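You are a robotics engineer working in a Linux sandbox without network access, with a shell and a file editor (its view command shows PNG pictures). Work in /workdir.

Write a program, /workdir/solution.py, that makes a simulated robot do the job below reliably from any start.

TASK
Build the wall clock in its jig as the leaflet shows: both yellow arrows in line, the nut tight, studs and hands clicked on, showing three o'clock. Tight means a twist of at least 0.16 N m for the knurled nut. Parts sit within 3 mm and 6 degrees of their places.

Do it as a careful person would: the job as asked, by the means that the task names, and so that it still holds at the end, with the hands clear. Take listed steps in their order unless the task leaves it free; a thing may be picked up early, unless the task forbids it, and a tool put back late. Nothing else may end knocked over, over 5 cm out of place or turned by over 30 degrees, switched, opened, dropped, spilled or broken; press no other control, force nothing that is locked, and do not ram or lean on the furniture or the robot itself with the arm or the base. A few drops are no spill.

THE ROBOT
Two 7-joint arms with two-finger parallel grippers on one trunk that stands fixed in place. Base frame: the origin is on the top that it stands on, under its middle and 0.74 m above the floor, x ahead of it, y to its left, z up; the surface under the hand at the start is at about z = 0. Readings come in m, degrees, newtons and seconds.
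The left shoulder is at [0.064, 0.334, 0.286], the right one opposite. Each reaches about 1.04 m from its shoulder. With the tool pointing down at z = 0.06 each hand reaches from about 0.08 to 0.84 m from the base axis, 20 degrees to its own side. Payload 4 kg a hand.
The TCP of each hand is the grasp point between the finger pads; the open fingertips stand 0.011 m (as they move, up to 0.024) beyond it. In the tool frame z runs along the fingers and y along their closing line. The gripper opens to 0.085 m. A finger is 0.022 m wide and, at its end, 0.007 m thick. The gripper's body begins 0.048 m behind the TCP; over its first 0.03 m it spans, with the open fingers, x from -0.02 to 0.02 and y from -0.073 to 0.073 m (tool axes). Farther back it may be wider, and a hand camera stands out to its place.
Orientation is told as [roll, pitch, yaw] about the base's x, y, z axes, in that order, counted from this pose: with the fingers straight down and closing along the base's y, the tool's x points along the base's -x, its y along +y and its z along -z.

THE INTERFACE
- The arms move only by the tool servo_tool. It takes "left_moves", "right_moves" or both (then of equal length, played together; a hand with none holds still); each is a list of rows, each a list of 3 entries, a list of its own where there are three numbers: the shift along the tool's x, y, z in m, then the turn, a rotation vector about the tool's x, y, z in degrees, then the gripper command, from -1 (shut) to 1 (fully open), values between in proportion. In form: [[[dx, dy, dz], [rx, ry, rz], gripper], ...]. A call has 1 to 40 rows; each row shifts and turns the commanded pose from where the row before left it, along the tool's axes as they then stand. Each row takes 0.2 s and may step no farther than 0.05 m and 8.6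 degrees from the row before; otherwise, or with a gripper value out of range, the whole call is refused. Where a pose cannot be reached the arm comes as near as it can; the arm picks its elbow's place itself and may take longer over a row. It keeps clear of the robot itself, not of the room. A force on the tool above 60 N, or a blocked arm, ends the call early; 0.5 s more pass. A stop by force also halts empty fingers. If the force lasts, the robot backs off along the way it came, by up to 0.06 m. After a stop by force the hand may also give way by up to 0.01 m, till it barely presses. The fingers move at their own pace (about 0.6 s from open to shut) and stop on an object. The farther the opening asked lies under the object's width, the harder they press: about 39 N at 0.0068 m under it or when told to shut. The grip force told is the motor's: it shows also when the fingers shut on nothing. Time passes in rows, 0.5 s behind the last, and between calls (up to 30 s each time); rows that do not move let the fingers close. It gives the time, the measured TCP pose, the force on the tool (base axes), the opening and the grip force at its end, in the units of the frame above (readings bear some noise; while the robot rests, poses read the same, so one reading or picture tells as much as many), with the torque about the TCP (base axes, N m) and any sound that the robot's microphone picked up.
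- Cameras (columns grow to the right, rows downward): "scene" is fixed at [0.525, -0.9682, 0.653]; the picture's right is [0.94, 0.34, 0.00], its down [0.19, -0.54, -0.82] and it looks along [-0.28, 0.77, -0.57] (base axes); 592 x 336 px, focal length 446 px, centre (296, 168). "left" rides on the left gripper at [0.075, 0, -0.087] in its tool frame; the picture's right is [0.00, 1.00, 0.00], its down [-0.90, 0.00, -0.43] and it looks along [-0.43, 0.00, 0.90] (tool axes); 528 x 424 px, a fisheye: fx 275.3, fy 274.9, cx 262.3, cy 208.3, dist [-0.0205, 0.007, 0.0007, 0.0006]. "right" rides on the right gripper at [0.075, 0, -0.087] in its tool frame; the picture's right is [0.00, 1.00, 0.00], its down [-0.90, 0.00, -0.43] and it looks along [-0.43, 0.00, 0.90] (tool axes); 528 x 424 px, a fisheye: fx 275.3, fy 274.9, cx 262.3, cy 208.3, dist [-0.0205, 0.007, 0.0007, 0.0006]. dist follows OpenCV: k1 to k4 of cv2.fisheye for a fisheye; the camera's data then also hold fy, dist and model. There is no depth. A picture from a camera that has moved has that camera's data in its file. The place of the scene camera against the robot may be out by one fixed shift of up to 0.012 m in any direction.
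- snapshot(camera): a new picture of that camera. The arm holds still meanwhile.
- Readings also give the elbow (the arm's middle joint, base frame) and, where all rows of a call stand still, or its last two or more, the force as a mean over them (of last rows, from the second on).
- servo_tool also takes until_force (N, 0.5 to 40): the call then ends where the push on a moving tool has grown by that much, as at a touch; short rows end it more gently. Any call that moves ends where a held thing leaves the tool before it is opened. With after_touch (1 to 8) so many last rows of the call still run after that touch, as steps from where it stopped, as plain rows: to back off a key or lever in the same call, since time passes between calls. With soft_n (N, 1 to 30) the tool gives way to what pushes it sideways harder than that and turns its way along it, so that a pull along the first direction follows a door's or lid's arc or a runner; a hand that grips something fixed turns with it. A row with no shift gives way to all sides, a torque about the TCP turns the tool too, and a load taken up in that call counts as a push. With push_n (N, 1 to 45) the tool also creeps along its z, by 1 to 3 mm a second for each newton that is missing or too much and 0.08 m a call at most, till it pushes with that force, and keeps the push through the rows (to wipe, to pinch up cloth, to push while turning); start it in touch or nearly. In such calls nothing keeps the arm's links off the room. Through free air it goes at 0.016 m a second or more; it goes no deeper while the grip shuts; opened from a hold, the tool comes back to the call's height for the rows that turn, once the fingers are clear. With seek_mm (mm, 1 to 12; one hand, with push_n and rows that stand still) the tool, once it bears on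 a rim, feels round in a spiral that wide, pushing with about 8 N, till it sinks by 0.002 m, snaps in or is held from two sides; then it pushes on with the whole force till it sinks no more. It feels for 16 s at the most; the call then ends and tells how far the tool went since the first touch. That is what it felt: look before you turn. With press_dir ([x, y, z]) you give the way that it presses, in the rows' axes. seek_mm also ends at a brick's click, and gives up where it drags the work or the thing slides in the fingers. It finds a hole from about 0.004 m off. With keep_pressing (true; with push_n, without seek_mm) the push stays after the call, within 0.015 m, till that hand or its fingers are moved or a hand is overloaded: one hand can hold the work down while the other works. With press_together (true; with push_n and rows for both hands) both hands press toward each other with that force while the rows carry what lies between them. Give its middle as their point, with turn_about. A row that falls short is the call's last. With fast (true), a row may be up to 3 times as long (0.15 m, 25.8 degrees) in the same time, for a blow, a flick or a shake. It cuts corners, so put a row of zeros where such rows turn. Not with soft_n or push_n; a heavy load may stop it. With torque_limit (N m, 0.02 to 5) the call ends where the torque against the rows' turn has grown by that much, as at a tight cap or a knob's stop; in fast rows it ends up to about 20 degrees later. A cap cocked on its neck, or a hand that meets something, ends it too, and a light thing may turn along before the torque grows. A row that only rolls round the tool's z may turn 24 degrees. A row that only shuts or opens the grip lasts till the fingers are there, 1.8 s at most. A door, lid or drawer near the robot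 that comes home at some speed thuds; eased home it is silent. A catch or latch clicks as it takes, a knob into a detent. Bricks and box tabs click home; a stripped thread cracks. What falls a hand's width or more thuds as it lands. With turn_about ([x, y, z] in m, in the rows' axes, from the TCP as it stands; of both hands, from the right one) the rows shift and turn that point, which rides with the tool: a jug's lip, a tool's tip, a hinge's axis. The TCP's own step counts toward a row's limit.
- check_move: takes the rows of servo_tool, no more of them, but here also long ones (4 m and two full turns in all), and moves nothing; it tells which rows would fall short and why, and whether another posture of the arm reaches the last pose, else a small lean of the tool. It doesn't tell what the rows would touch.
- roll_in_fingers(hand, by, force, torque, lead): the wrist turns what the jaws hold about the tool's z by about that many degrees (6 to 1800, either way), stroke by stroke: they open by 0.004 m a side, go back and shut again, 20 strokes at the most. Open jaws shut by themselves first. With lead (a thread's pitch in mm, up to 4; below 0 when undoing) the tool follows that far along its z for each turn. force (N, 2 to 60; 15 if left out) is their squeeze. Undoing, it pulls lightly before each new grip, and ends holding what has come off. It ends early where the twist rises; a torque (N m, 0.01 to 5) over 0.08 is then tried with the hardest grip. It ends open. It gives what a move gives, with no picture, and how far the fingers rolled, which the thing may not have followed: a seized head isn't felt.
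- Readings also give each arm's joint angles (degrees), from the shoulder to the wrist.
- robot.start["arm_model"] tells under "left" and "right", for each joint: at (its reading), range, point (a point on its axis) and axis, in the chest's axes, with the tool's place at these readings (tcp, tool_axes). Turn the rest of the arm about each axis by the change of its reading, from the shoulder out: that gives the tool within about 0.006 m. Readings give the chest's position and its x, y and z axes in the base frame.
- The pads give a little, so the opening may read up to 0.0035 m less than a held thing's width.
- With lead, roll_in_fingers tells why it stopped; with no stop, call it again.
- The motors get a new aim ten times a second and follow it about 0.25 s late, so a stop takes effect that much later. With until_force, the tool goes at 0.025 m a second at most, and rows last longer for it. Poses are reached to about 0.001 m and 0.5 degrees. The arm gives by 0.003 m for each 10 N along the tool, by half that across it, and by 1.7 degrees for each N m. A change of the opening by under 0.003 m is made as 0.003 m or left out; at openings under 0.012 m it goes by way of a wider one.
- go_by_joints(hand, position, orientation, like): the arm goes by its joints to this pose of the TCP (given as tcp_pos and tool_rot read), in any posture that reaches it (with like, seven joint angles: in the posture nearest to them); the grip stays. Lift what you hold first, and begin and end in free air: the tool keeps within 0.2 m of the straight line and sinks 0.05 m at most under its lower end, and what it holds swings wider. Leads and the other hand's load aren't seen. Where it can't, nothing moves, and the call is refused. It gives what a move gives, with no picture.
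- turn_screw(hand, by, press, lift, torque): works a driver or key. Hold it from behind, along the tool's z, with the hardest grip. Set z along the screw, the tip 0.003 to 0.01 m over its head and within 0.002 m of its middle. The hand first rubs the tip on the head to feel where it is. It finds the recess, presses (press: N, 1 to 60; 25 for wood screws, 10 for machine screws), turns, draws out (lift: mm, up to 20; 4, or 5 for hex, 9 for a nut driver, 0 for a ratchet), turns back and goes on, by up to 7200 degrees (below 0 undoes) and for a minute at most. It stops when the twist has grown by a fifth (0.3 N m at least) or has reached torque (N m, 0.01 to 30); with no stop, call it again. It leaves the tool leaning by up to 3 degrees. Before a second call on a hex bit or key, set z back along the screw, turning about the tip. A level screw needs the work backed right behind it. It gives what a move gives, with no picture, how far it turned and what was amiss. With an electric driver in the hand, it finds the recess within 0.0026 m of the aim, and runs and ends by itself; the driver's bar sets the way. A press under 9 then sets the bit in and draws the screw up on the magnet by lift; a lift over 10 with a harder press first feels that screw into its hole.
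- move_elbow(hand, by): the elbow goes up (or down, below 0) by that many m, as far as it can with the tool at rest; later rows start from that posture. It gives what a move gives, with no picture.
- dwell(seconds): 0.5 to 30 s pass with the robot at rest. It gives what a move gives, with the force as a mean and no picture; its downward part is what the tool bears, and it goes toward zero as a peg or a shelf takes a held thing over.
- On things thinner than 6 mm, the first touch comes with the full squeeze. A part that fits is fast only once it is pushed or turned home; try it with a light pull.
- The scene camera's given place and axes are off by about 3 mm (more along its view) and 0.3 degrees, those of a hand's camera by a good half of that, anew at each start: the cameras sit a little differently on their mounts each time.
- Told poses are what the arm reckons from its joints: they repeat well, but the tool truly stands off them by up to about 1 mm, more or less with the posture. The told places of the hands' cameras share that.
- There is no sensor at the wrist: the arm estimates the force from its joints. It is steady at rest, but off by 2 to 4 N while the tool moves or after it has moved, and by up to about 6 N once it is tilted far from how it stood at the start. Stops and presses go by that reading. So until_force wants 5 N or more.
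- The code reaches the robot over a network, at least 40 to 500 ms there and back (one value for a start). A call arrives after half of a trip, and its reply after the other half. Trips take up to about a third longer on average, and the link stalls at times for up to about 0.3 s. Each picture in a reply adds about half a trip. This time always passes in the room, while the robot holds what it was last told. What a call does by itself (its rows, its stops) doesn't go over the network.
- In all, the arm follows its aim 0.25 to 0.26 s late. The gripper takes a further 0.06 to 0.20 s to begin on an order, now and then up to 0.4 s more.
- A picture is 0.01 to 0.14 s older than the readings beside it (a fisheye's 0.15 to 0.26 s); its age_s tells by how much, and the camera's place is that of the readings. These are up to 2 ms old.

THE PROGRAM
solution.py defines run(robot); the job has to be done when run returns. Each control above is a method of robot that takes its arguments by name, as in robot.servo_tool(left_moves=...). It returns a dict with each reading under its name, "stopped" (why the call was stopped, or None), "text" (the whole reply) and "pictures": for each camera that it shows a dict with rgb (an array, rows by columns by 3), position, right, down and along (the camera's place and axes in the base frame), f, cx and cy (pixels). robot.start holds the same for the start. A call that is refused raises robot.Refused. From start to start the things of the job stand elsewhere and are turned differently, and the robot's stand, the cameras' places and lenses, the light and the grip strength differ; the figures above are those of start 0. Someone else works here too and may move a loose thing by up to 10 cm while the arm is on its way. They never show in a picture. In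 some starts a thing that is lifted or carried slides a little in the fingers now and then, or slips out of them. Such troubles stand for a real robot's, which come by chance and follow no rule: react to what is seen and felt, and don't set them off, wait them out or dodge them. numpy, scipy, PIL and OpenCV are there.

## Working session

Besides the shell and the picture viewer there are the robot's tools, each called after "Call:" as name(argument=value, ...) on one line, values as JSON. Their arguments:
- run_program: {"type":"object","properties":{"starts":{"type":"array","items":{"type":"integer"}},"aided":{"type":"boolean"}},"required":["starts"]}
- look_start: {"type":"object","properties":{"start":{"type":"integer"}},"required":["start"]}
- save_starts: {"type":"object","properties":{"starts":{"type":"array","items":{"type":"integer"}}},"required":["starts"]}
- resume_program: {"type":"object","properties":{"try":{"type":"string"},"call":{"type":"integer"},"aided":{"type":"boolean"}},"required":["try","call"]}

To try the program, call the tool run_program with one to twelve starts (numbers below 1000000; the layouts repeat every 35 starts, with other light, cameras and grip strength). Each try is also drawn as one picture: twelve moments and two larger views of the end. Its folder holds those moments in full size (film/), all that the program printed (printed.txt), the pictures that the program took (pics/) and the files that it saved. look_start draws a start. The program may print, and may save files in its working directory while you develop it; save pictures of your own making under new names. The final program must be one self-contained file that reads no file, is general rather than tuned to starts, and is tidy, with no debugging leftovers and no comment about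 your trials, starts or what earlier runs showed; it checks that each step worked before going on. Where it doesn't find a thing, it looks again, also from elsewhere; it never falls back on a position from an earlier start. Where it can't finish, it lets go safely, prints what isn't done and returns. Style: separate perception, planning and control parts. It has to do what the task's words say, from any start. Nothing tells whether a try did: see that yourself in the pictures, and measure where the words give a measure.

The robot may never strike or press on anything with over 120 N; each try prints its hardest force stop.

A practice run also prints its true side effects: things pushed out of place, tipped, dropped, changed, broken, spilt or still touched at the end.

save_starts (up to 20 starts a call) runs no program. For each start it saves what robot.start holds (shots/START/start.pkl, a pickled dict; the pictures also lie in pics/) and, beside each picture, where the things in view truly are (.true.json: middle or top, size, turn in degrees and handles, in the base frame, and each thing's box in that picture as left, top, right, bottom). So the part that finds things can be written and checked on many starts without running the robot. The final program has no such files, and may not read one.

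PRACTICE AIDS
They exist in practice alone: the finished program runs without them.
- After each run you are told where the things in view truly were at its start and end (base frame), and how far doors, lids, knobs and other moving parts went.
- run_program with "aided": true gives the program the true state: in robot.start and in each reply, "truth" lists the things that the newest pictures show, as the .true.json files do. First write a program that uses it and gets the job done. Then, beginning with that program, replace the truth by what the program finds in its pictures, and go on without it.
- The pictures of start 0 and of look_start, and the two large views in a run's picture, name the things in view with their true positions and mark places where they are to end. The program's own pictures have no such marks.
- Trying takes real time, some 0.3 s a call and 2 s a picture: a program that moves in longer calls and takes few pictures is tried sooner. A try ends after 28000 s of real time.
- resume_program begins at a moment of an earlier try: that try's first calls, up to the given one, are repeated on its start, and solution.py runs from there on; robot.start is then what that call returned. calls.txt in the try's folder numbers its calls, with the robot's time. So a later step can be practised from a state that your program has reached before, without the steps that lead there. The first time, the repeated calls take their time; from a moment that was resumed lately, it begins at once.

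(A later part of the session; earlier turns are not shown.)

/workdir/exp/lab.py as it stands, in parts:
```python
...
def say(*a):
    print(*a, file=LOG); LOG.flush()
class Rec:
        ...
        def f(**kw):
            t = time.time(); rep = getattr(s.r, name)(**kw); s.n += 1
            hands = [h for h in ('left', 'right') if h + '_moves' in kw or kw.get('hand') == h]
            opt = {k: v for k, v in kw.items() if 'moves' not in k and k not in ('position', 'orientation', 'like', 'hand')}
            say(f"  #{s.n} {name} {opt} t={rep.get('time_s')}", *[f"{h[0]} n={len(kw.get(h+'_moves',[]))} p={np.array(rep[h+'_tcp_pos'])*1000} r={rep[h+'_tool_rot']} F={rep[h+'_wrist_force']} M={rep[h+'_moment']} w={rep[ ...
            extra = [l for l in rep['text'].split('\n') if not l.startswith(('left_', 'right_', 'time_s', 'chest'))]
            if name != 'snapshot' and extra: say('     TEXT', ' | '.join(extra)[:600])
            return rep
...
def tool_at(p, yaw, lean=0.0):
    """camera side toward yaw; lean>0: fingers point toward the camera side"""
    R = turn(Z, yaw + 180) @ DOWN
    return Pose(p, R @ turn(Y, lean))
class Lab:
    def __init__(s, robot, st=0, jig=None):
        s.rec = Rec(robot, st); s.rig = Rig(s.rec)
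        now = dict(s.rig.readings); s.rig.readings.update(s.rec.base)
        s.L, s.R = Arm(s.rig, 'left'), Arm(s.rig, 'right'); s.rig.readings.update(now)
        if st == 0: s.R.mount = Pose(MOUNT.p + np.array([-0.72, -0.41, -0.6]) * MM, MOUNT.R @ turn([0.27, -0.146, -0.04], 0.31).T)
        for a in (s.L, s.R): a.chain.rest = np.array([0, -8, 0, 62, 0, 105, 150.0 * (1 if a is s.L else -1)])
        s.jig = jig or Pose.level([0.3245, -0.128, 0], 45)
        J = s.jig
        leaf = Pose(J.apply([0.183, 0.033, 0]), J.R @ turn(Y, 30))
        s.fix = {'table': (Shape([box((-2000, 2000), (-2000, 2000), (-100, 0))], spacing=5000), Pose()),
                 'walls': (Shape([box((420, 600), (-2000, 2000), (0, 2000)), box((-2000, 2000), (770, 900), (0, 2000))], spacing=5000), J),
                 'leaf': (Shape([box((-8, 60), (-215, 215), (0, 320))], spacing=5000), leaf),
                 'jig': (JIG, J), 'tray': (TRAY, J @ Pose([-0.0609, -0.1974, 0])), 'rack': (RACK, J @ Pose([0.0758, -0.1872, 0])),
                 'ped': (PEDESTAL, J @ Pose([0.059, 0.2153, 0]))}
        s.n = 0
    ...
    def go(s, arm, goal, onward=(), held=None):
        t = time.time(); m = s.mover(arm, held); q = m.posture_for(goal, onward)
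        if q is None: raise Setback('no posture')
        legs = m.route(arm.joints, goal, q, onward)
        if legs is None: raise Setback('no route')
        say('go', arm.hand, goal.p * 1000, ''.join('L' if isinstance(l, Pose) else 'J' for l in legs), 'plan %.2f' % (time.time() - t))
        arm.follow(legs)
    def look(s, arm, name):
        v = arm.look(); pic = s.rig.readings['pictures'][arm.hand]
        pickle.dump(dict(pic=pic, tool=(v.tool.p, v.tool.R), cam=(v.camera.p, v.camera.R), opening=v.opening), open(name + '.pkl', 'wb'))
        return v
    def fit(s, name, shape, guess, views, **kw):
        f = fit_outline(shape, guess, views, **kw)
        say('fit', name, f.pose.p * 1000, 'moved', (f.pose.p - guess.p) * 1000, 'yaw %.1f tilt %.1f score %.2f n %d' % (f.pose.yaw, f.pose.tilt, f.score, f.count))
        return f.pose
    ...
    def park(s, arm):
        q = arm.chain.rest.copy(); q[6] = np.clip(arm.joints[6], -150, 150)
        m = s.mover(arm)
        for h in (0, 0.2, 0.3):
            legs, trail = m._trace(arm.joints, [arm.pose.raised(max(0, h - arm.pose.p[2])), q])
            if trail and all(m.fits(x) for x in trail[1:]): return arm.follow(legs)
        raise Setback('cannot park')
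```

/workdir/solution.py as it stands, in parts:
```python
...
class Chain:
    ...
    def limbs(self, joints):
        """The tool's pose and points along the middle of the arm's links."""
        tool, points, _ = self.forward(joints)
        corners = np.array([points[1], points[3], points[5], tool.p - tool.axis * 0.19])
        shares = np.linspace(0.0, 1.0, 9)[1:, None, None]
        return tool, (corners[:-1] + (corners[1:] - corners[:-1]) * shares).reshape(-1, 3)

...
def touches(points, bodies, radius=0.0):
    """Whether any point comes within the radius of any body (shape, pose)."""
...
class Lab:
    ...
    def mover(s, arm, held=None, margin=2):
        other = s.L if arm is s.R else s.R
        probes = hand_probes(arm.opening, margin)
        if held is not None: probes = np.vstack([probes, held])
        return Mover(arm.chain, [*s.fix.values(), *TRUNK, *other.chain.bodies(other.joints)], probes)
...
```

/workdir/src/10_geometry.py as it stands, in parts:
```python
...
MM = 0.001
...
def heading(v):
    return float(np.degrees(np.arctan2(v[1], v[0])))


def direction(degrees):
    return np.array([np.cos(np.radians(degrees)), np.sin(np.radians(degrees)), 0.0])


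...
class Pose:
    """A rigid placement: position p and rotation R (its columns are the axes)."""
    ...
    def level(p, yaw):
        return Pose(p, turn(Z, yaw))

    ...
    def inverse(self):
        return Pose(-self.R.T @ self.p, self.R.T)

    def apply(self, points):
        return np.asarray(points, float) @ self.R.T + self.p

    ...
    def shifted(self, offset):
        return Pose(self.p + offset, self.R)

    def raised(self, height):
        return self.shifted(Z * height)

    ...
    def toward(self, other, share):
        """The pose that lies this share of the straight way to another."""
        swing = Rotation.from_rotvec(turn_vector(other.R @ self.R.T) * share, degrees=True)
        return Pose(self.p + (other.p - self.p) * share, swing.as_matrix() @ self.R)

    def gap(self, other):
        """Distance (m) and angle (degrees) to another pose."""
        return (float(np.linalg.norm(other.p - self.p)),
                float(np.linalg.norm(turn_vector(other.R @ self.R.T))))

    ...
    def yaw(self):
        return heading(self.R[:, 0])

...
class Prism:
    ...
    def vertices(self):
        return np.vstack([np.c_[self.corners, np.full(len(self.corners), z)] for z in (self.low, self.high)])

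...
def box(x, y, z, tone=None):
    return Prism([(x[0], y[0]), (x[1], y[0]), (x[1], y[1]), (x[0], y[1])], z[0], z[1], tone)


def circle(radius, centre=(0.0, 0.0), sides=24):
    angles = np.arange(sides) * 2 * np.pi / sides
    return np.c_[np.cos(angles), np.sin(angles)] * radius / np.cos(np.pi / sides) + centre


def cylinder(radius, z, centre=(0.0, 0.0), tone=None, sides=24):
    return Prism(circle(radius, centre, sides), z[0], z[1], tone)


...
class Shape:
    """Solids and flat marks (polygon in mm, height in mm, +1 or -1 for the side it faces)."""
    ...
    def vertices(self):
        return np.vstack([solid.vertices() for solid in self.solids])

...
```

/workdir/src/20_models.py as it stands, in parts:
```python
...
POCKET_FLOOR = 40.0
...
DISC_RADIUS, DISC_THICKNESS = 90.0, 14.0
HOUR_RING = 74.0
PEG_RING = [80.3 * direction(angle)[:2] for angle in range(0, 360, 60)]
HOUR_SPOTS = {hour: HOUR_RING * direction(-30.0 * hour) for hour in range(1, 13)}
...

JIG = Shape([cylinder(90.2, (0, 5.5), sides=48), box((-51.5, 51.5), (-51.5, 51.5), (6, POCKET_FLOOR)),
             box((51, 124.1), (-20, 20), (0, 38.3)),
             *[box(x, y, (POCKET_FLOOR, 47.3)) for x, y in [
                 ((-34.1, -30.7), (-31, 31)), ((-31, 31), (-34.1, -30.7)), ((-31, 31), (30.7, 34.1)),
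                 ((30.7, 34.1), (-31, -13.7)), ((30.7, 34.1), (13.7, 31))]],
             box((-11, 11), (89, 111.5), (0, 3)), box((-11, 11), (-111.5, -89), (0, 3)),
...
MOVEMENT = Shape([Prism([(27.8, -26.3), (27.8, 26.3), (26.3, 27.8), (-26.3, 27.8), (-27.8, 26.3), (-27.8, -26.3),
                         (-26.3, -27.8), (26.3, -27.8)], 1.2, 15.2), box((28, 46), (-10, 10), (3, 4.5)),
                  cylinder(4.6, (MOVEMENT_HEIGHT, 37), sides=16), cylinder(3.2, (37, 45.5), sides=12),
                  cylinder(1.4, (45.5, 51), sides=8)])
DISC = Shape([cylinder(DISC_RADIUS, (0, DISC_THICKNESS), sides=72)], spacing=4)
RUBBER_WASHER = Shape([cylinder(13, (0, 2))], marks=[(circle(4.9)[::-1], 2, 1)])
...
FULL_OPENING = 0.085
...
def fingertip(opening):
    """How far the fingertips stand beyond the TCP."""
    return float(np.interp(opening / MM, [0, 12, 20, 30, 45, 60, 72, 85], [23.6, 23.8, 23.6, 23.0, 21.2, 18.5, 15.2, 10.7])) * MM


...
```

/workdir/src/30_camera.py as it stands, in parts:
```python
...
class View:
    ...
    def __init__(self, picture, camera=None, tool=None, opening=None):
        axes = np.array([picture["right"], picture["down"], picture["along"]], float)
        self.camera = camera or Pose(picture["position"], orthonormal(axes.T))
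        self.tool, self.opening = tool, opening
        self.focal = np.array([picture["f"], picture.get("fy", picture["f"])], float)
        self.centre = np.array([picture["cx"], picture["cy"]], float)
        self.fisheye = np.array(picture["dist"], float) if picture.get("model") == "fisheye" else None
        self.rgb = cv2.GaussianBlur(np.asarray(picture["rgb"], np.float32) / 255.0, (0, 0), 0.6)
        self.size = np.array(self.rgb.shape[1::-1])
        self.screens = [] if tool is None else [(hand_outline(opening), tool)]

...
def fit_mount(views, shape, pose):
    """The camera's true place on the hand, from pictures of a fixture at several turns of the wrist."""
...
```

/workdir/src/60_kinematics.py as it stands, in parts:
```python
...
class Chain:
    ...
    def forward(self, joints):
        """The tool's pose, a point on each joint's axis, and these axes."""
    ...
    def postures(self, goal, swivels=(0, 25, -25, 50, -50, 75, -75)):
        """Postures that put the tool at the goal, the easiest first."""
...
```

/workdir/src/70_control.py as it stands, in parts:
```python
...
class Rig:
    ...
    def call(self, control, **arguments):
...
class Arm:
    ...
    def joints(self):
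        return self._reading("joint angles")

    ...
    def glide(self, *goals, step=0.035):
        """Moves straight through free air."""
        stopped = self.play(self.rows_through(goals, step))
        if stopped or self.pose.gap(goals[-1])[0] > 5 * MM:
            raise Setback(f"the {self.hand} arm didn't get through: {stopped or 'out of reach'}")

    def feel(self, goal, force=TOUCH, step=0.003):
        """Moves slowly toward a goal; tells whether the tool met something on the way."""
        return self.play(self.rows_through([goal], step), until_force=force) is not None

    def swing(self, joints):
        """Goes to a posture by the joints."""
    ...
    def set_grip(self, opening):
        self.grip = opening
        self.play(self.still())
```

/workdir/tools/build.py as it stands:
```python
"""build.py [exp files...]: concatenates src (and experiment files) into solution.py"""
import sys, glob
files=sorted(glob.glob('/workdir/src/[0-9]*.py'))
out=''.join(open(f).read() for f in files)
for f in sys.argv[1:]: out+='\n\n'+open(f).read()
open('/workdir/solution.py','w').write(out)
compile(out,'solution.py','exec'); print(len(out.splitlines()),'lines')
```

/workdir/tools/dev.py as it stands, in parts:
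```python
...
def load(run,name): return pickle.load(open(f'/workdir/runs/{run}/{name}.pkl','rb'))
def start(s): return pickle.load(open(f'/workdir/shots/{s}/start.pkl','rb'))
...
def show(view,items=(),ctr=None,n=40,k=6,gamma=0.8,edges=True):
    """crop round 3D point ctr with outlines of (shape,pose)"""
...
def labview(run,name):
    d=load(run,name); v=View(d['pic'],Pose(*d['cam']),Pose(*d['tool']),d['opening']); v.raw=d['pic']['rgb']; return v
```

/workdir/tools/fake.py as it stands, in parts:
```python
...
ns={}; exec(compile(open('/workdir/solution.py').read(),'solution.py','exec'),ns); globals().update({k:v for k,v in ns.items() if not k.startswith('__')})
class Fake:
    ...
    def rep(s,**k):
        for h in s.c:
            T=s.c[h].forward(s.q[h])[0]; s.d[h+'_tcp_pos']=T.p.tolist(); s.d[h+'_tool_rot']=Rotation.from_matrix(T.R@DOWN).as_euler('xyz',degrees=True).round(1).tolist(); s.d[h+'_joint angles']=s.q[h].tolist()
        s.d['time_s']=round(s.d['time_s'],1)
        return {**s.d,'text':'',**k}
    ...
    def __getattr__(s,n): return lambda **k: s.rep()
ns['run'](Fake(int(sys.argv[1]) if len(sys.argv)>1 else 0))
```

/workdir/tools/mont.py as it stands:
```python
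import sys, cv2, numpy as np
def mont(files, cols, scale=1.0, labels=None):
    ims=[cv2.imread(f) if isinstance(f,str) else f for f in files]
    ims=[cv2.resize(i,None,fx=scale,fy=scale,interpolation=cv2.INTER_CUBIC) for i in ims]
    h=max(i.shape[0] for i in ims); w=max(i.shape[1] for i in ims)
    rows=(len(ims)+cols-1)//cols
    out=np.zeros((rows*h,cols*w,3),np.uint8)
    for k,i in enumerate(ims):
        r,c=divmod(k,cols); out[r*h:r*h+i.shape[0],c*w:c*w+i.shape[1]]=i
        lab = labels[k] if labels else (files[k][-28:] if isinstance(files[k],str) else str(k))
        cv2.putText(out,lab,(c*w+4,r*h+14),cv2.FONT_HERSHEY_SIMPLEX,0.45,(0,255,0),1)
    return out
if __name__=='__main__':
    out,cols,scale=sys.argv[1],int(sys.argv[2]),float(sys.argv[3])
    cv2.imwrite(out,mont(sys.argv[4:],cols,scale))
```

```bash
cd /workdir; python3 - <<'E'
p='src/20_models.py'; s=open(p).read()
a=s.index('JIG = Shape('); b=s.index('TRAY = ')
s=s[:a]+'''JIG = Shape([cylinder(90, (0, 5.2), sides=48), box((-51.5, 51.5), (-51.5, 51.5), (6, POCKET_FLOOR)),
             box((51, 124), (-19.7, 19.7), (0, 38.6)),
             *[box(x, y, (POCKET_FLOOR, 47)) for x, y in [
                 ((-34, -31), (-31, 31)), ((-31, 31), (-34, -31)), ((-31, 31), (31, 34)),
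                 ((31, 34), (-31, -14)), ((31, 34), (14, 31))]],
             box((-11, 11), (89, 111), (0, 3)), box((-11, 11), (-111, -89), (0, 3)),
             *[cylinder(5.75, (6, 52), spot, sides=16) for spot in PEG_RING]],
            marks=[([(98.9, -13.8), (120.8, 0), (98.9, 13.8)], 39.3, 1),
                   ([(95.3, -18), (123.3, -18), (123.3, 18), (95.3, 18)], 39.1, 1)], spacing=3)
'''+s[b:]
s=s.replace("PEG_RING = [80.3","PEG_RING = [80.1")
s=s.replace("DISC = Shape([cylinder(DISC_RADIUS, (0, DISC_THICKNESS), sides=72)], spacing=4)","""DISC = Shape([cylinder(DISC_RADIUS, (0, DISC_THICKNESS), sides=72)], spacing=1.3,
             marks=[(circle(3.3, spot[:2], 16), DISC_THICKNESS, 1) for spot in HOUR_SPOTS.values()])""")
s=s.replace("[23.6, 23.8, 23.6, 23.0, 21.2, 18.5, 15.2, 10.7]","[23.8, 24.1, 24.0, 23.3, 21.5, 18.8, 15.4, 10.9]")
open(p,'w').write(s)
p='src/30_camera.py'; s=open(p).read()
s=s.replace('''self.centre = np.array([picture["cx"], picture["cy"]], float)''','''self.centre = np.array([picture["cx"], picture["cy"]], float) - 0.5''')
open(p,'w').write(s)
p='exp/lab.py'; s=open(p).read()
s=s.replace("        if st == 0: s.R.mount","        if 0: s.R.mount")
s+='''    def calibrate(s, A):
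        s.park(s.L if A is s.R else s.R)
        g = tool_at(s.jig.p + Z * 0.13, heading(s.jig.p - A.chain.shoulder)); q = next(A.chain.postures(g)); vs = []
        for i, q7 in enumerate(np.array([-110, 0, 110]) * np.sign(-A.joints[6])):
            q[6] = q7
            if i == 0: s.go(A, A.chain.forward(q)[0])
            else: A.swing(q)
            vs.append(s.look(A, f'{A.hand}_cal{i}'))
        A.mount, A.jig = fit_mount(vs, JIG, s.jig); say('mount', A.mount.p * 1000, 'jig', A.jig.p * 1000, A.jig.yaw)
    def save(s, name, **more):
        P = lambda v: (v.p, v.R)
        pickle.dump(dict(L=P(s.L.mount), R=P(s.R.mount), Lj=P(s.L.jig), Rj=P(s.R.jig), grips=(s.L.grip, s.R.grip), more={k: P(v) for k, v in more.items()}), open(name + '.state', 'wb'))
        say('CHECKPOINT', name, 'call', s.rec.n)
    def restore(s, path):
        d = pickle.load(open('/workdir/runs/' + path + '.state', 'rb'))
        s.L.mount, s.R.mount, s.L.jig, s.R.jig = (Pose(*d[k]) for k in ('L', 'R', 'Lj', 'Rj')); s.L.grip, s.R.grip = d['grips']
        return {k: Pose(*v) for k, v in d['more'].items()}
    def pick(s, A, name, shape, guess, yaw, tip_z, width, open_by=0.012, squeeze=0.01):
        """vertical grasp; tip_z = fingertip height in the part's frame"""
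        at = lambda pose: tool_at(pose.p + Z * (tip_z + fingertip(width)), yaw(pose) if callable(yaw) else yaw)
        s.go(A, at(guess).raised(0.055)); A.set_grip(min(FULL_OPENING, width + open_by + 0.01)); v = s.look(A, name + '_seen')
        pose = s.fit(name, shape, guess, [v], reaches=(8, 5, 3, 2, 1.5, 1.5))
        A.set_grip(width + open_by); A.glide(at(pose).raised(0.015)); A.feel(at(pose), 8); A.set_grip(max(0, width - squeeze))
        grasp = A.pose.inverse() @ pose; grasp.p[1] = 0
        A.glide(A.pose.raised(0.06))
        return grasp
    def inhand(s, A, name, shape, grasp, v):
        held = s.fit(name + ' held', shape, A.pose @ grasp, [v], shift=(2, 0.5, 0.1), swing=(0.5, 0.5, 2), axes=A.pose.R, reaches=(4, 3, 2, 1.5, 1.5))
        return A.pose.inverse() @ held
    def both(s, start, goal, GL, GR, step=0.012, **kw):
        d, a = start.gap(goal); n = int(max(d / step, a / 3)) + 1
        path = [start.toward(goal, i / n) for i in range(n + 1)]
        rows = {f'{A.hand}_moves': [A.rows(p @ G, q @ G, 1)[0] for p, q in zip(path, path[1:])] for A, G in ((s.L, GL), (s.R, GR))}
        return s.rig.call('servo_tool', **rows, **kw)['stopped']
'''
open(p,'w').write(s)
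E
cat > exp/a3.py <<'E'
def run(robot):
    b = Lab(robot); L, R = b.L, b.R
    try:
        b.calibrate(R); b.calibrate(L)
        mov = Pose.level([0.0564, -0.1654, 0], 73)
        grasp = b.pick(L, 'mov', MOVEMENT, mov, lambda p: p.yaw + 90, 0.0085, 0.056, 0.018)
        seat = L.jig.raised(0.04)
        b.go(L, (seat @ grasp.inverse()).raised(0.03), held=grasp.apply(MOVEMENT.vertices())); v = b.look(L, 'movover')
        grasp = b.inhand(L, 'mov', MOVEMENT, grasp, v); T = seat @ grasp.inverse()
        L.glide(T.raised(0.012)); L.feel(T.raised(-0.004), step=0.002); say('seat gap', (L.pose.p - T.p) * 1000)
        L.set_grip(0.066); L.glide(L.pose.raised(0.07)); v = b.look(L, 'movin')
        movL = b.fit('movin', MOVEMENT, seat, [v]); b.park(L)
        # rubber washer
        grasp = b.pick(R, 'rub', RUBBER_WASHER, Pose([0.356, -0.302, 0.018]), 135, -0.002, 0.026, squeeze=0.003)
        b.save('rub', grasp=grasp, movL=movL)
        T = tool_at(R.jig.p + Z * 0.12, 135); b.go(R, T); v = b.look(R, 'rubover')
        grasp = b.inhand(R, 'rub', RUBBER_WASHER, grasp, v)
        mov = b.fit('mov by right', MOVEMENT, R.jig.raised(0.04), [v], shift=(3, 3, 0.1), screens=[(RUBBER_WASHER, R.pose @ grasp)])
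        def over(z, off=(0, 0, 0)): return T.shifted(mov.p * [1, 1, 0] + Z * z + np.array(off) * MM - (T @ grasp).p)
        for off in ((0, 0, 0), (1, 0, 0), (-1, 0, 0), (0, 1.5, 0)):
            R.glide(over(0.094, off)); R.feel(over(0.068, off), step=0.002)
            say('TRY', off, 'washer at', ((R.pose @ grasp).p - mov.p * [1, 1, 0]) * 1000); b.look(R, f'rubtry{off[0]}{off[1]}')
            R.glide(R.pose.raised(0.094 - (R.pose @ grasp).p[2]))
            v = R.look(); grasp = b.inhand(R, 'rub', RUBBER_WASHER, grasp, v)
            mov = b.fit('mov by right', MOVEMENT, mov, [v], shift=(3, 3, 0.1), screens=[(RUBBER_WASHER, R.pose @ grasp)])
        R.glide(over(0.094)); R.feel(over(0.0585), step=0.002); R.set_grip(0.036); R.glide(R.pose.raised(0.06)); b.look(R, 'rubon')
        b.save('rubon', mov=mov, movL=movL)
    except Setback as e:
        say('SETBACK', e)
E
python3 tools/build.py exp/lab.py exp/a3.py;python3 tools/fake.py; grep -E 'SETB|CHECK' /tmp/dry/log.txt
```

```text
1014 lines
CHECKPOINT rub call 39
CHECKPOINT rubon call 66
```

Call:
run_program(starts=[0], aided=true)

```text
start 0: the program ran to its end; ended at 119 s after 66 calls; force stops 0; side effects: none; picture: runs/011_start0/film.png
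truly, at the start (base frame, m): clock movement middle [0.059, -0.157, 0.026], turned -17.0 degrees; rubber washer middle [0.356, -0.302, 0.019], turned -45.0 degrees; poured disc middle [0.214, 0.066, 0.057], turned -20.0 degrees; steel washer middle [0.392, -0.339, 0.019], turned -45.0 degrees; knurled nut middle [0.467, -0.342, 0.012], turned 41.0 degrees; hour hand middle [0.408, -0.296, 0.022], turned -51.0 degrees; minute hand middle [0.471, -0.287, 0.018], turned -135.0 degrees; gold hour stud middle [0.26, -0.408, 0.008], turned -149.0 degrees; white hour stud middle [0.216, -0.215, 0.006], turned -86.0 degrees; white hour stud middle [0.629, -0.381, 0.006], turned 169.0 degrees; gold hour stud middle [0.204, -0.339, 0.008], turned 172.0 degrees; white hour stud middle [0.434, -0.006, 0.006], turned 36.0 degrees; white hour stud middle [0.321, -0.37, 0.006], turned -72.0 degrees; gold hour stud middle [0.687, -0.23, 0.008], turned -142.0 degrees; white hour stud middle [0.691, -0.112, 0.006], turned 11.0 degrees; white hour stud middle [0.574, -0.308, 0.006], turned -75.0 degrees
truly, at the end (base frame, m): clock movement middle [0.329, -0.122, 0.066], turned -45.0 degrees; rubber washer middle [0.323, -0.129, 0.073], turned -47.0 degrees; poured disc middle [0.214, 0.066, 0.057], turned -20.0 degrees; steel washer middle [0.392, -0.339, 0.019], turned -45.0 degrees; knurled nut middle [0.467, -0.342, 0.012], turned 41.0 degrees; hour hand middle [0.408, -0.296, 0.022], turned -51.0 degrees; minute hand middle [0.471, -0.287, 0.018], turned -135.0 degrees; gold hour stud middle [0.26, -0.408, 0.008], turned -149.0 degrees; white hour stud middle [0.216, -0.215, 0.006], turned -86.0 degrees; white hour stud middle [0.629, -0.381, 0.006], turned 169.0 degrees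; gold hour stud middle [0.204, -0.339, 0.008], turned 172.0 degrees; white hour stud middle [0.434, -0.006, 0.006], turned 36.0 degrees; white hour stud middle [0.321, -0.37, 0.006], turned -72.0 degrees; gold hour stud middle [0.687, -0.23, 0.008], turned -142.0 degrees; white hour stud middle [0.691, -0.112, 0.006], turned 11.0 degrees; white hour stud middle [0.574, -0.308, 0.006], turned -75.0 degrees
```

```bash
cd /workdir; cat > tools/lg.sh <<'E'
#!/bin/bash
# lg.sh run [from-call]: short log
awk -v from="${2:-0}" '/^  #/{split($1,a,"#"); on=(a[2]+0>=from)} on||from==0{print}' /workdir/runs/$1/log.txt | grep -v 'snapshot' | sed -E "s/(left|right) joints allow a turn about the tool's z of: \[[^]]*\]( \| )?//g; s/ q=\[[^]]*\]//g; s/stopped in row ([0-9]+) \((left|right) hand\): the force on the tool changed by as much as was asked; the commanded pose now lies on the row's line, as far along as the tool got/STOP\1/g; s/servo_tool //; s/ +/ /g" | grep -v -E '^ TEXT ?(STOP[0-9]*)?$' | cut -c1-${3:-330}
E
chmod +x tools/lg.sh; tools/lg.sh 011_start0 | grep -v '^ #' ; tools/lg.sh 011_start0 36 | grep -E 'until|w=0.02[0-9]* g=[1-9].*' | grep -E 'until|#3'| cut -c1-200;  cat > /tmp/a.py <<'E'
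exec(open('/workdir/tools/dev.py').read())
ims=[]
for n in ['rub_seen','rubover','rubtry00','rubtry10','rubtry-10','rubon']:
    v=labview('011_start0',n); ims.append(show(v,[],v.tool.apply([0,0,0.035]),n=80,k=3,gamma=0.6))
cv2.imwrite('v/a.png',mont(ims,3))
E
python3 /tmp/a.py
```

```text
go right [ 324.57 -128.07 130. ] LLL plan 0.02
mount [ 73.87 -0.15 -87.54] jig [ 324.44 -128.85 -0. ] 44.80459153449007
go left [ 324.55 -128.05 130. ] LLL plan 0.03
mount [ 73.47 0.77 -88.95] jig [ 324.04 -128.73 -0. ] 45.144116133548486
go left [ 56.4 -165.4 83.02] LJL plan 0.06
fit mov [ 57.15 -165.55 -1.26] moved [ 0.75 -0.15 -1.26] yaw 72.8 tilt 0.0 score 0.80 n 276
go left [ 324.14 -128.62 97.65] LLL plan 0.02
fit mov held [ 324.14 -127.75 69.67] moved [0.17 0.06 0.02] yaw 45.7 tilt 0.2 score 0.69 n 215
seat gap [ 0.26 0.4 -0.83]
fit movin [ 323.21 -127.24 40.74] moved [-0.84 1.49 0.74] yaw 44.4 tilt 0.0 score 0.58 n 276
go right [ 356. -302. 94.58] LLL plan 0.02
fit rub [ 356.1 -302.04 17.71] moved [ 0.1 -0.04 -0.29] yaw 0.9 tilt 0.0 score 0.67 n 74
CHECKPOINT rub call 39
go right [ 324.44 -128.85 120. ] LLL plan 0.01
fit rub held [ 325.98 -129.35 98.89] moved [ 0.76 -0.28 -0.01] yaw 0.6 tilt 0.7 score 0.71 n 62
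fit mov by right [ 323.49 -127.97 40. ] moved [-0.95 0.88 -0. ] yaw 44.4 tilt 0.0 score 0.51 n 194
TRY (0, 0, 0) washer at [ 0.47 -1. 66.9 ]
fit rub held [ 323.58 -127.82 94.89] moved [-0.01 -0.07 -0.01] yaw 0.6 tilt 0.7 score 0.72 n 62
fit mov by right [ 323.33 -128.44 40. ] moved [-0.17 -0.47 -0. ] yaw 44.6 tilt 0.0 score 0.53 n 168
TRY (1, 0, 0) washer at [ 1.27 -0.16 74.28]
fit rub held [ 324.59 -128.76 94.67] moved [ 0.04 -0.02 -0.01] yaw 0.6 tilt 1.0 score 0.73 n 62
fit mov by right [ 322.98 -128.34 40.02] moved [-0.35 0.1 0.02] yaw 44.9 tilt 0.0 score 0.59 n 178
TRY (-1, 0, 0) washer at [-1.02 -0.25 74.37]
fit rub held [ 322.38 -128.12 94.48] moved [-0. -0.06 0.01] yaw 0.6 tilt 0.8 score 0.52 n 62
fit mov by right [ 323.12 -128.44 40.05] moved [ 0.14 -0.1 0.03] yaw 45.1 tilt 0.0 score 0.67 n 163
TRY (0, 1.5, 0) washer at [ 0.15 1.2 73.58]
fit rub held [ 322.6 -127.82 94.49] moved [ 0.09 -0.02 0.01] yaw 0.6 tilt 0.7 score 0.36 n 62
fit mov by right [ 322.66 -128.85 40.08] moved [-0.46 -0.41 0.02] yaw 44.8 tilt 0.0 score 0.68 n 164
CHECKPOINT rubon call 66
 #37 {'until_force': 8} t=85.5 r n=5 p=[ 355.9 -302.2 39.4] r=[0.3, -0.2, -44.9] F=[0.8, -3.5, 0.7] M=[0.26, 0.31, -0.1] w=0.0381 g=0.1 
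 #38 {} t=86.6 r n=1 p=[ 355.8 -302.3 39.2] r=[0.3, -0.2, -44.9] F=[0.8, -3.5, 0.8] M=[0.26, 0.31, -0.1] w=0.0261 g=11.5 
 #39 {} t=87.6 r n=2 p=[ 355.6 -301.2 98.8] r=[0.4, -0.2, -44.9] F=[0.0, -1.4, 0.1] M=[-0.05, 0.03, -0.09] w=0.0261 g=11.6 
 #43 {'until_force': 6.0} t=94.7 r n=14 p=[ 323.1 -128.8 88.4] r=[0.4, -0.1, -45.1] F=[2.1, -1.9, 1.0] M=[0.05, 0.47, -0.03] w=0.0261 g=11.0 
 #48 {'until_force': 6.0} t=99.9 r n=13 p=[ 323.9 -128.3 95.8] r=[0.0, 0.1, -45.1] F=[-0.8, -1.5, -0.2] M=[-0.04, 0.02, -0.13] w=0.0261 g=10.8 STOP12
 #53 {'until_force': 6.0} t=105.2 r n=13 p=[ 321.2 -128.3 95.9] r=[0.1, 0.1, -45.1] F=[-1.0, -2.8, 1.3] M=[0.2, -0.08, 0.12] w=0.0261 g=11.2 STOP12
 #58 {'until_force': 6.0} t=110.7 r n=13 p=[ 322.6 -126.7 95.1] r=[-0.4, -0.1, -45.1] F=[0.4, -0.5, -0.4] M=[-0.12, 0.1, 0.07] w=0.0261 g=11.0 STOP13
 #63 {'until_force': 6.0} t=116.4 r n=18 p=[ 323.2 -128.5 92.5] r=[-0.2, 0.1, -44.7] F=[-0.9, -3.0, 0.3] M=[0.29, -0.12, 0.07] w=0.0261 g=11.3 STOP14
```

View /workdir/v/a.png

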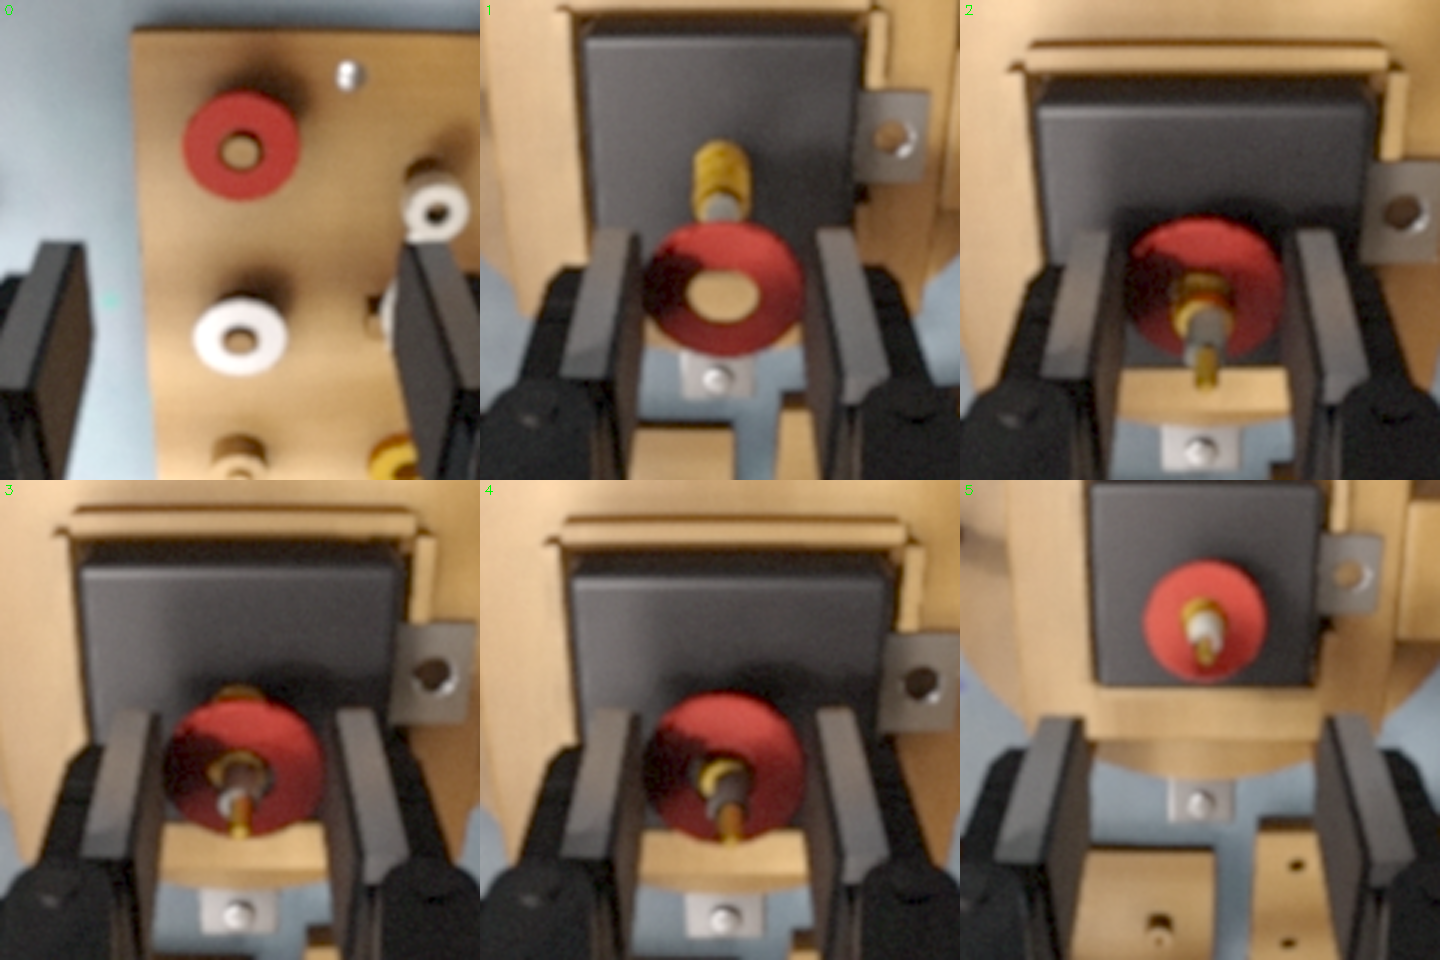

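```bash
cd /workdir; cat > /tmp/a.py <<'E'
exec(open('/workdir/tools/dev.py').read())
views=[labview('011_start0',n) for n in ['movin','rubover']]
vo=labview('011_start0','movover')
ims=[show(vo,[],vo.tool.apply([0,0,0.0]),n=50,k=6,gamma=0.5),show(vo,[(MOVEMENT,Pose.level([.32414,-.12775,.06967],45.7))],vo.tool.apply([0,0,0.0]),n=50,k=6,gamma=0.5)]
v=views[0]; ims.append(show(v,[(MOVEMENT,Pose.level([.32321,-.12724,.04074],44.4))],[.323,-.127,.06],n=75,k=4,gamma=0.5))
v=views[1]; ims.append(show(v,[(MOVEMENT,Pose.level([.32349,-.12797,.04],44.4))],[.323,-.127,.06],n=75,k=4,gamma=0.5))
v=labview('011_start0','rubon'); ims.append(show(v,[(RUBBER_WASHER,Pose([.3228,-.1288,.072]))],[.323,-.127,.07],n=30,k=10,gamma=0.5))
v=labview('011_start0','rubtry00'); ims.append(show(v,[],[.323,-.127,.075],n=50,k=6,gamma=0.5))
cv2.imwrite('v/a.png',mont(ims,3))
E
python3 /tmp/a.py
```

```text
(no output)
```

View /workdir/v/a.png

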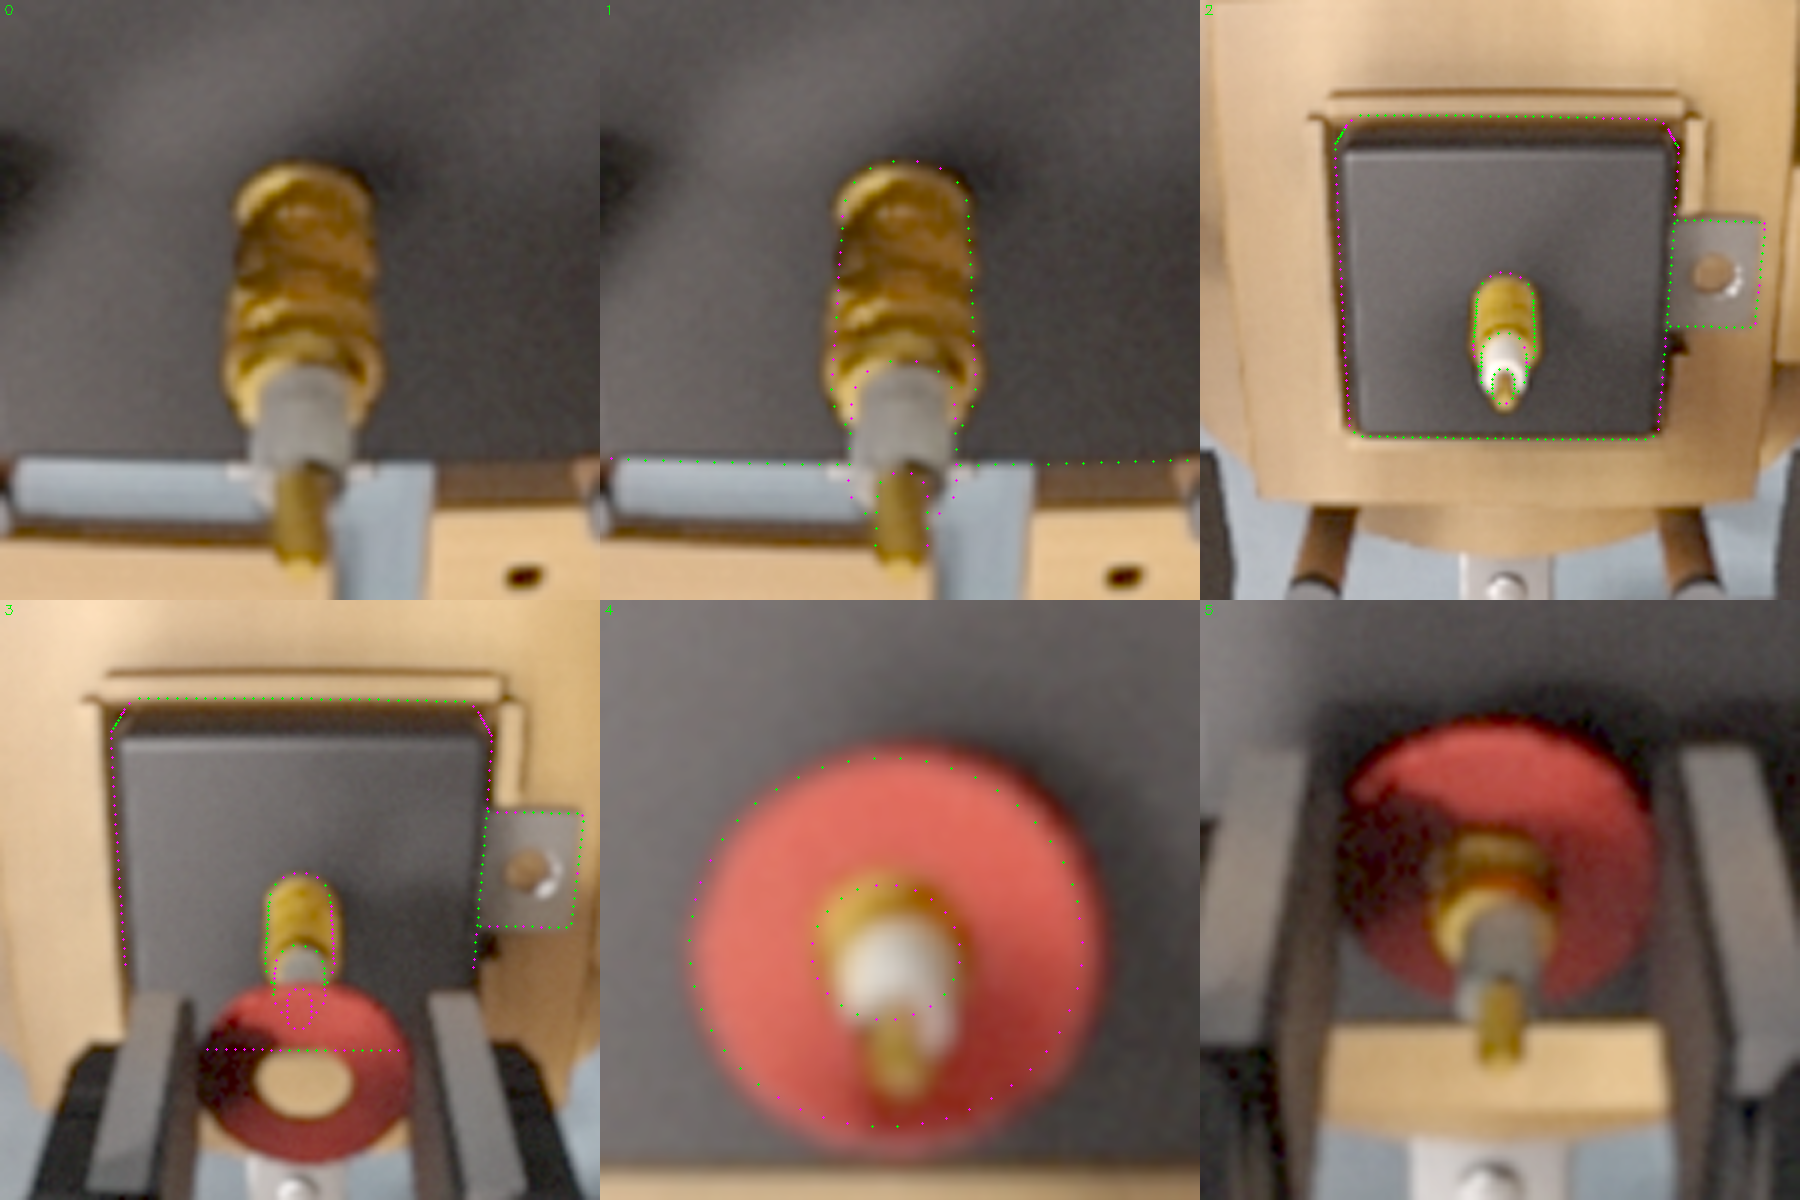

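```bash
cd /workdir; cat > exp/a4.py <<'E'
def run(robot):
    b = Lab(robot); L, R = b.L, b.R
    st = b.restore('011_start0/rubon'); mov = st['mov']
    try:
        c = mov.p * [1, 1, 0]
        for name, w, z in (('pin', 0.0, 0.091), ('sleeve', 0.0042, 0.085), ('bush', 0.008, 0.077), ('washer', 0.014, 0.074)):
            R.set_grip(w); R.glide(tool_at(c + Z * (0.097 + 0.024), 135)); R.feel(tool_at(c + Z * (0.024 + (z - 0.008 if name != 'washer' else 0.055)), 135), step=0.001)
            say('TOUCH', name, R.pose.p[2] * 1000 - 24, 'w', R.opening); b.look(R, 'touch' + name); R.glide(tool_at(R.pose.p * [1, 1, 0] + Z * 0.125, 135))
        R.set_grip(0.06); R.glide(tool_at(c + Z * 0.135, 135)); b.look(R, 'rubdown')
        # disc
        D0 = Pose.level([0.2143, 0.0658, 0.05], 70.2)
        def grips(D, phi, w, gap):
            r = np.sqrt(0.09 ** 2 - (w / 2) ** 2) + 0.011 + gap; z = Z * (0.001 + fingertip(w))
            return [D.inverse() @ tool_at(D.p + direction(phi) * r + z, phi + 180), D.inverse() @ tool_at(D.p - direction(phi) * r + z, phi + 180)]
        w = 0.06; phi = 165
        GL, GR = grips(D0, phi, w, 0.006)
        L.set_grip(w)
        b.go(R, (D0 @ GR).raised(0.06)); b.go(L, (D0 @ GL).raised(0.06))
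        v = b.look(L, 'discseen'); D0 = b.fit('disc', DISC, D0, [v], shift=(3, 3, 0.2), swing=(.1, .1, 2))
        L.glide((D0 @ GL).raised(0.02)); L.feel(D0 @ GL, 8); R.glide((D0 @ GR).raised(0.02)); R.feel(D0 @ GR, 8)
        b.save('atdisc', mov=mov, D0=D0, movL=st['movL'])
        def squeeze(gap, n=4, **kw):
            G = grips(D0, phi, w, gap)
            return b.rig.call('servo_tool', left_moves=L.rows(L.pose, D0 @ G[0], n), right_moves=R.rows(R.pose, D0 @ G[1], n), **kw)
        squeeze(0.001); squeeze(-0.003, 8)
        v = b.look(L, 'discgrip'); D1 = b.fit('disc gripped', DISC, D0, [v], shift=(3, 3, 0.2), swing=(.1, .1, 2))
        GL, GR = D1.inverse() @ L.pose, D1.inverse() @ R.pose
        b.both(D1, D1.raised(0.02), GL, GR, step=0.004)
        v = b.look(L, 'disclift'); b.fit('disc lifted', DISC, L.pose @ GL.inverse(), [v], shift=(3, 3, 3), swing=(2, 2, 2))
        b.both(D1.raised(0.02), D1.raised(0.055), GL, GR)
        D2 = Pose.level(c + Z * 0.105, R.jig.yaw)
        b.both(D1.raised(0.055), D2, GL, GR)
        v = b.look(L, 'discover'); D3 = b.fit('disc over', DISC, L.pose @ GL.inverse(), [v], shift=(3, 3, 3), swing=(2, 2, 2))
        b.look(R, 'discoverR')
        b.save('discover', mov=mov, D3=D3, movL=st['movL'])
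    except Setback as e:
        say('SETBACK', e)
E
python3 tools/build.py exp/lab.py exp/a4.py;python3 tools/fake.py; grep -E 'SETB|CHECK|go ' /tmp/dry/log.txt
```

```text
1022 lines
SETBACK the right arm didn't get through: out of reach
```

```bash
cd /workdir; python3 - <<'E'
p='tools/fake.py'; s=open(p).read()
s=s.replace("ns['run'](Fake(int(sys.argv[1]) if len(sys.argv)>1 else 0))","""f=Fake(int(sys.argv[1]) if len(sys.argv)>1 else 0)
import re
for run in sys.argv[2:]:
    for line in open(f'/workdir/runs/{run}/log.txt'):
        for h,w,q in re.findall(r' ([lr]) n=\\d+ .*?w=(\\S+) .*?q=\\[([^]]*)\\]',line):
            h={'l':'left','r':'right'}[h]; f.q[h]=np.array(q.split(),float); f.d[h+'_width']=float(w)
    f.d['time_s']=1.0; f.start=f.rep()
ns['run'](f)""")
open(p,'w').write(s)
E
python3 tools/fake.py 0 011_start0; grep -E 'SETB|CHECK|go ' /tmp/dry/log.txt
```

```text
go right [312.68  39.44 129.8 ] LLL plan 0.02
SETBACK no route
```

```bash
cd /workdir; cat > /tmp/a.py <<'E'
import os; os.chdir('/tmp/dry')
exec(open('/workdir/solution.py').read())
class F: 
    Refused=Exception; start=pickle.load(open('/workdir/shots/0/start.pkl','rb'))
b=Lab(F); L,R=b.L,b.R
D0 = Pose.level([0.2143, 0.0658, 0.05], 70.2); w=0.06
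def grips(D, phi, w, gap):
    r = np.sqrt(0.09 ** 2 - (w / 2) ** 2) + 0.011 + gap; z = Z * (0.001 + fingertip(w))
    return [tool_at(D.p + direction(phi) * r + z, phi + 180), tool_at(D.p - direction(phi) * r + z, phi + 180)]
for phi in (150,165,180):
  for dz in (0,0.06):
    GL,GR=[g.raised(dz) for g in grips(D0,phi,w,0.006)]
    b.rig.readings['right_joint angles']=next(R.chain.postures(GR)); b.rig.readings['left_width']=w
    m=b.mover(L)
    for q in list(L.chain.postures(GL))[:2]:
        print(phi,dz,q,[i for i,bd in enumerate(m.bodies) if touches(L.chain.limbs(q)[1],[bd],0.058)],[i for i,bd in enumerate(m.bodies) if touches(GL.apply(m.probes),[bd],0.008)])
E
python3 /tmp/a.py
```

```text
150 0.06 [ 72.54   7.19   0.11 139.98  -0.02  32.83 -42.42] [] []
150 0.06 [ 95.16   7.11  25.25 140.67  -5.56  33.01 -35.42] [] []
165 0 [ 76.43  20.86  -0.03 141.68   0.06  17.46 -61.52] [] [7]
165 0 [ 57.07  23.23 -24.52 141.    28.69  19.96 -92.06] [] [7]
165 0.06 [ 76.53   9.56   0.09 136.77  -0.02  33.67 -61.44] [] []
165 0.06 [ 98.55   9.66  25.25 137.47  -7.36  34.   -52.52] [] []
180 0 [ 78.46  22.55  -0.02 137.39   0.04  20.06 -78.54] [] []
180 0 [ 98.29  23.54  25.37 138.11 -26.47  22.57 -50.12] [] []
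180 0.06 [ 78.54  12.26   0.06 132.85  -0.02  34.89 -78.47] [] []
180 0.06 [ 99.93  12.57  25.25 133.55  -9.22  35.4  -67.68] [] []
```

```bash
cd /workdir; sed -i 's/b.go(R, (D0 @ GR).raised(0.06)); b.go(L, (D0 @ GL).raised(0.06))/b.go(R, tool_at([0.45, -0.2, 0.15], -10)); b.go(L, (D0 @ GL).raised(0.06)); b.go(R, (D0 @ GR).raised(0.06))/; s/phi = 165/phi = 175/' exp/a4.py; python3 tools/build.py exp/lab.py exp/a4.py; python3 tools/fake.py 0 011_start0; grep -E 'SETB|CHECK|go ' /tmp/dry/log.txt; tail -12 /tmp/dry/log.txt | cut -c1-400 | grep '#' | tail -3
```

```text
1022 lines
go right [ 450. -200.  150.] LLL plan 0.02
go left [112.83  74.68 129.8 ] LJJL plan 0.06
go right [315.77  56.92 129.8 ] LLL plan 0.02
CHECKPOINT atdisc call 34
CHECKPOINT discover call 43
  #41 servo_tool {} t=69.5 l n=19 p=[242.28 -81.6  124.89] r=[-0.0, 0.0, 149.6] F=[0.0, 0.0, 0.0] M=[0.0, 0.0, 0.0] w=0.06 g=0.2 q=[ 63  31  -5 101   3  48 -39] r n=19 p=[ 402.19 -176.22  124.71] r=[-0.0, 0.0, 149.6] F=[0.0, 0.0, 0.0] M=[0.0, 0.0, 0.0] w=0.06 g=0.0 q=[ 50  26  36 116 -22  44 -32] 
  #42 snapshot {'camera': 'left'} t=69.5 
  #43 snapshot {'camera': 'right'} t=69.5 
```

Call:
resume_program(try="runs/011_start0", call=66, aided=true)

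```text
start 0: the program ran to its end; ended at 198 s after 43 calls; force stops 0; side effects: pc disc is still touched; picture: runs/012_start0/film.png
truly, at the start (base frame, m): clock movement middle [0.059, -0.157, 0.026], turned -17.0 degrees; rubber washer middle [0.356, -0.302, 0.019], turned -45.0 degrees; poured disc middle [0.214, 0.066, 0.057], turned -20.0 degrees; steel washer middle [0.392, -0.339, 0.019], turned -45.0 degrees; knurled nut middle [0.467, -0.342, 0.012], turned 41.0 degrees; hour hand middle [0.408, -0.296, 0.022], turned -51.0 degrees; minute hand middle [0.471, -0.287, 0.018], turned -135.0 degrees; gold hour stud middle [0.26, -0.408, 0.008], turned -149.0 degrees; white hour stud middle [0.216, -0.215, 0.006], turned -86.0 degrees; white hour stud middle [0.629, -0.381, 0.006], turned 169.0 degrees; gold hour stud middle [0.204, -0.339, 0.008], turned 172.0 degrees; white hour stud middle [0.434, -0.006, 0.006], turned 36.0 degrees; white hour stud middle [0.321, -0.37, 0.006], turned -72.0 degrees; gold hour stud middle [0.687, -0.23, 0.008], turned -142.0 degrees; white hour stud middle [0.691, -0.112, 0.006], turned 11.0 degrees; white hour stud middle [0.574, -0.308, 0.006], turned -75.0 degrees
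truly, at the end (base frame, m): clock movement middle [0.329, -0.122, 0.066], turned -45.0 degrees; rubber washer middle [0.323, -0.129, 0.057], turned -43.0 degrees; poured disc middle [0.322, -0.128, 0.108], turned -46.0 degrees; steel washer middle [0.392, -0.339, 0.019], turned -45.0 degrees; knurled nut middle [0.467, -0.342, 0.012], turned 41.0 degrees; hour hand middle [0.408, -0.296, 0.022], turned -51.0 degrees; minute hand middle [0.471, -0.287, 0.018], turned -135.0 degrees; gold hour stud middle [0.26, -0.408, 0.008], turned -149.0 degrees; white hour stud middle [0.629, -0.381, 0.006], turned 169.0 degrees; gold hour stud middle [0.204, -0.339, 0.008], turned 172.0 degrees; white hour stud middle [0.434, -0.006, 0.006], turned 36.0 degrees; white hour stud middle [0.321, -0.37, 0.006], turned -72.0 degrees; gold hour stud middle [0.687, -0.23, 0.008], turned -142.0 degrees; white hour stud middle [0.691, -0.112, 0.006], turned 11.0 degrees; white hour stud middle [0.574, -0.308, 0.006], turned -75.0 degrees; gold hour stud middle [0.316, -0.467, 0.008], turned 51.0 degrees
```

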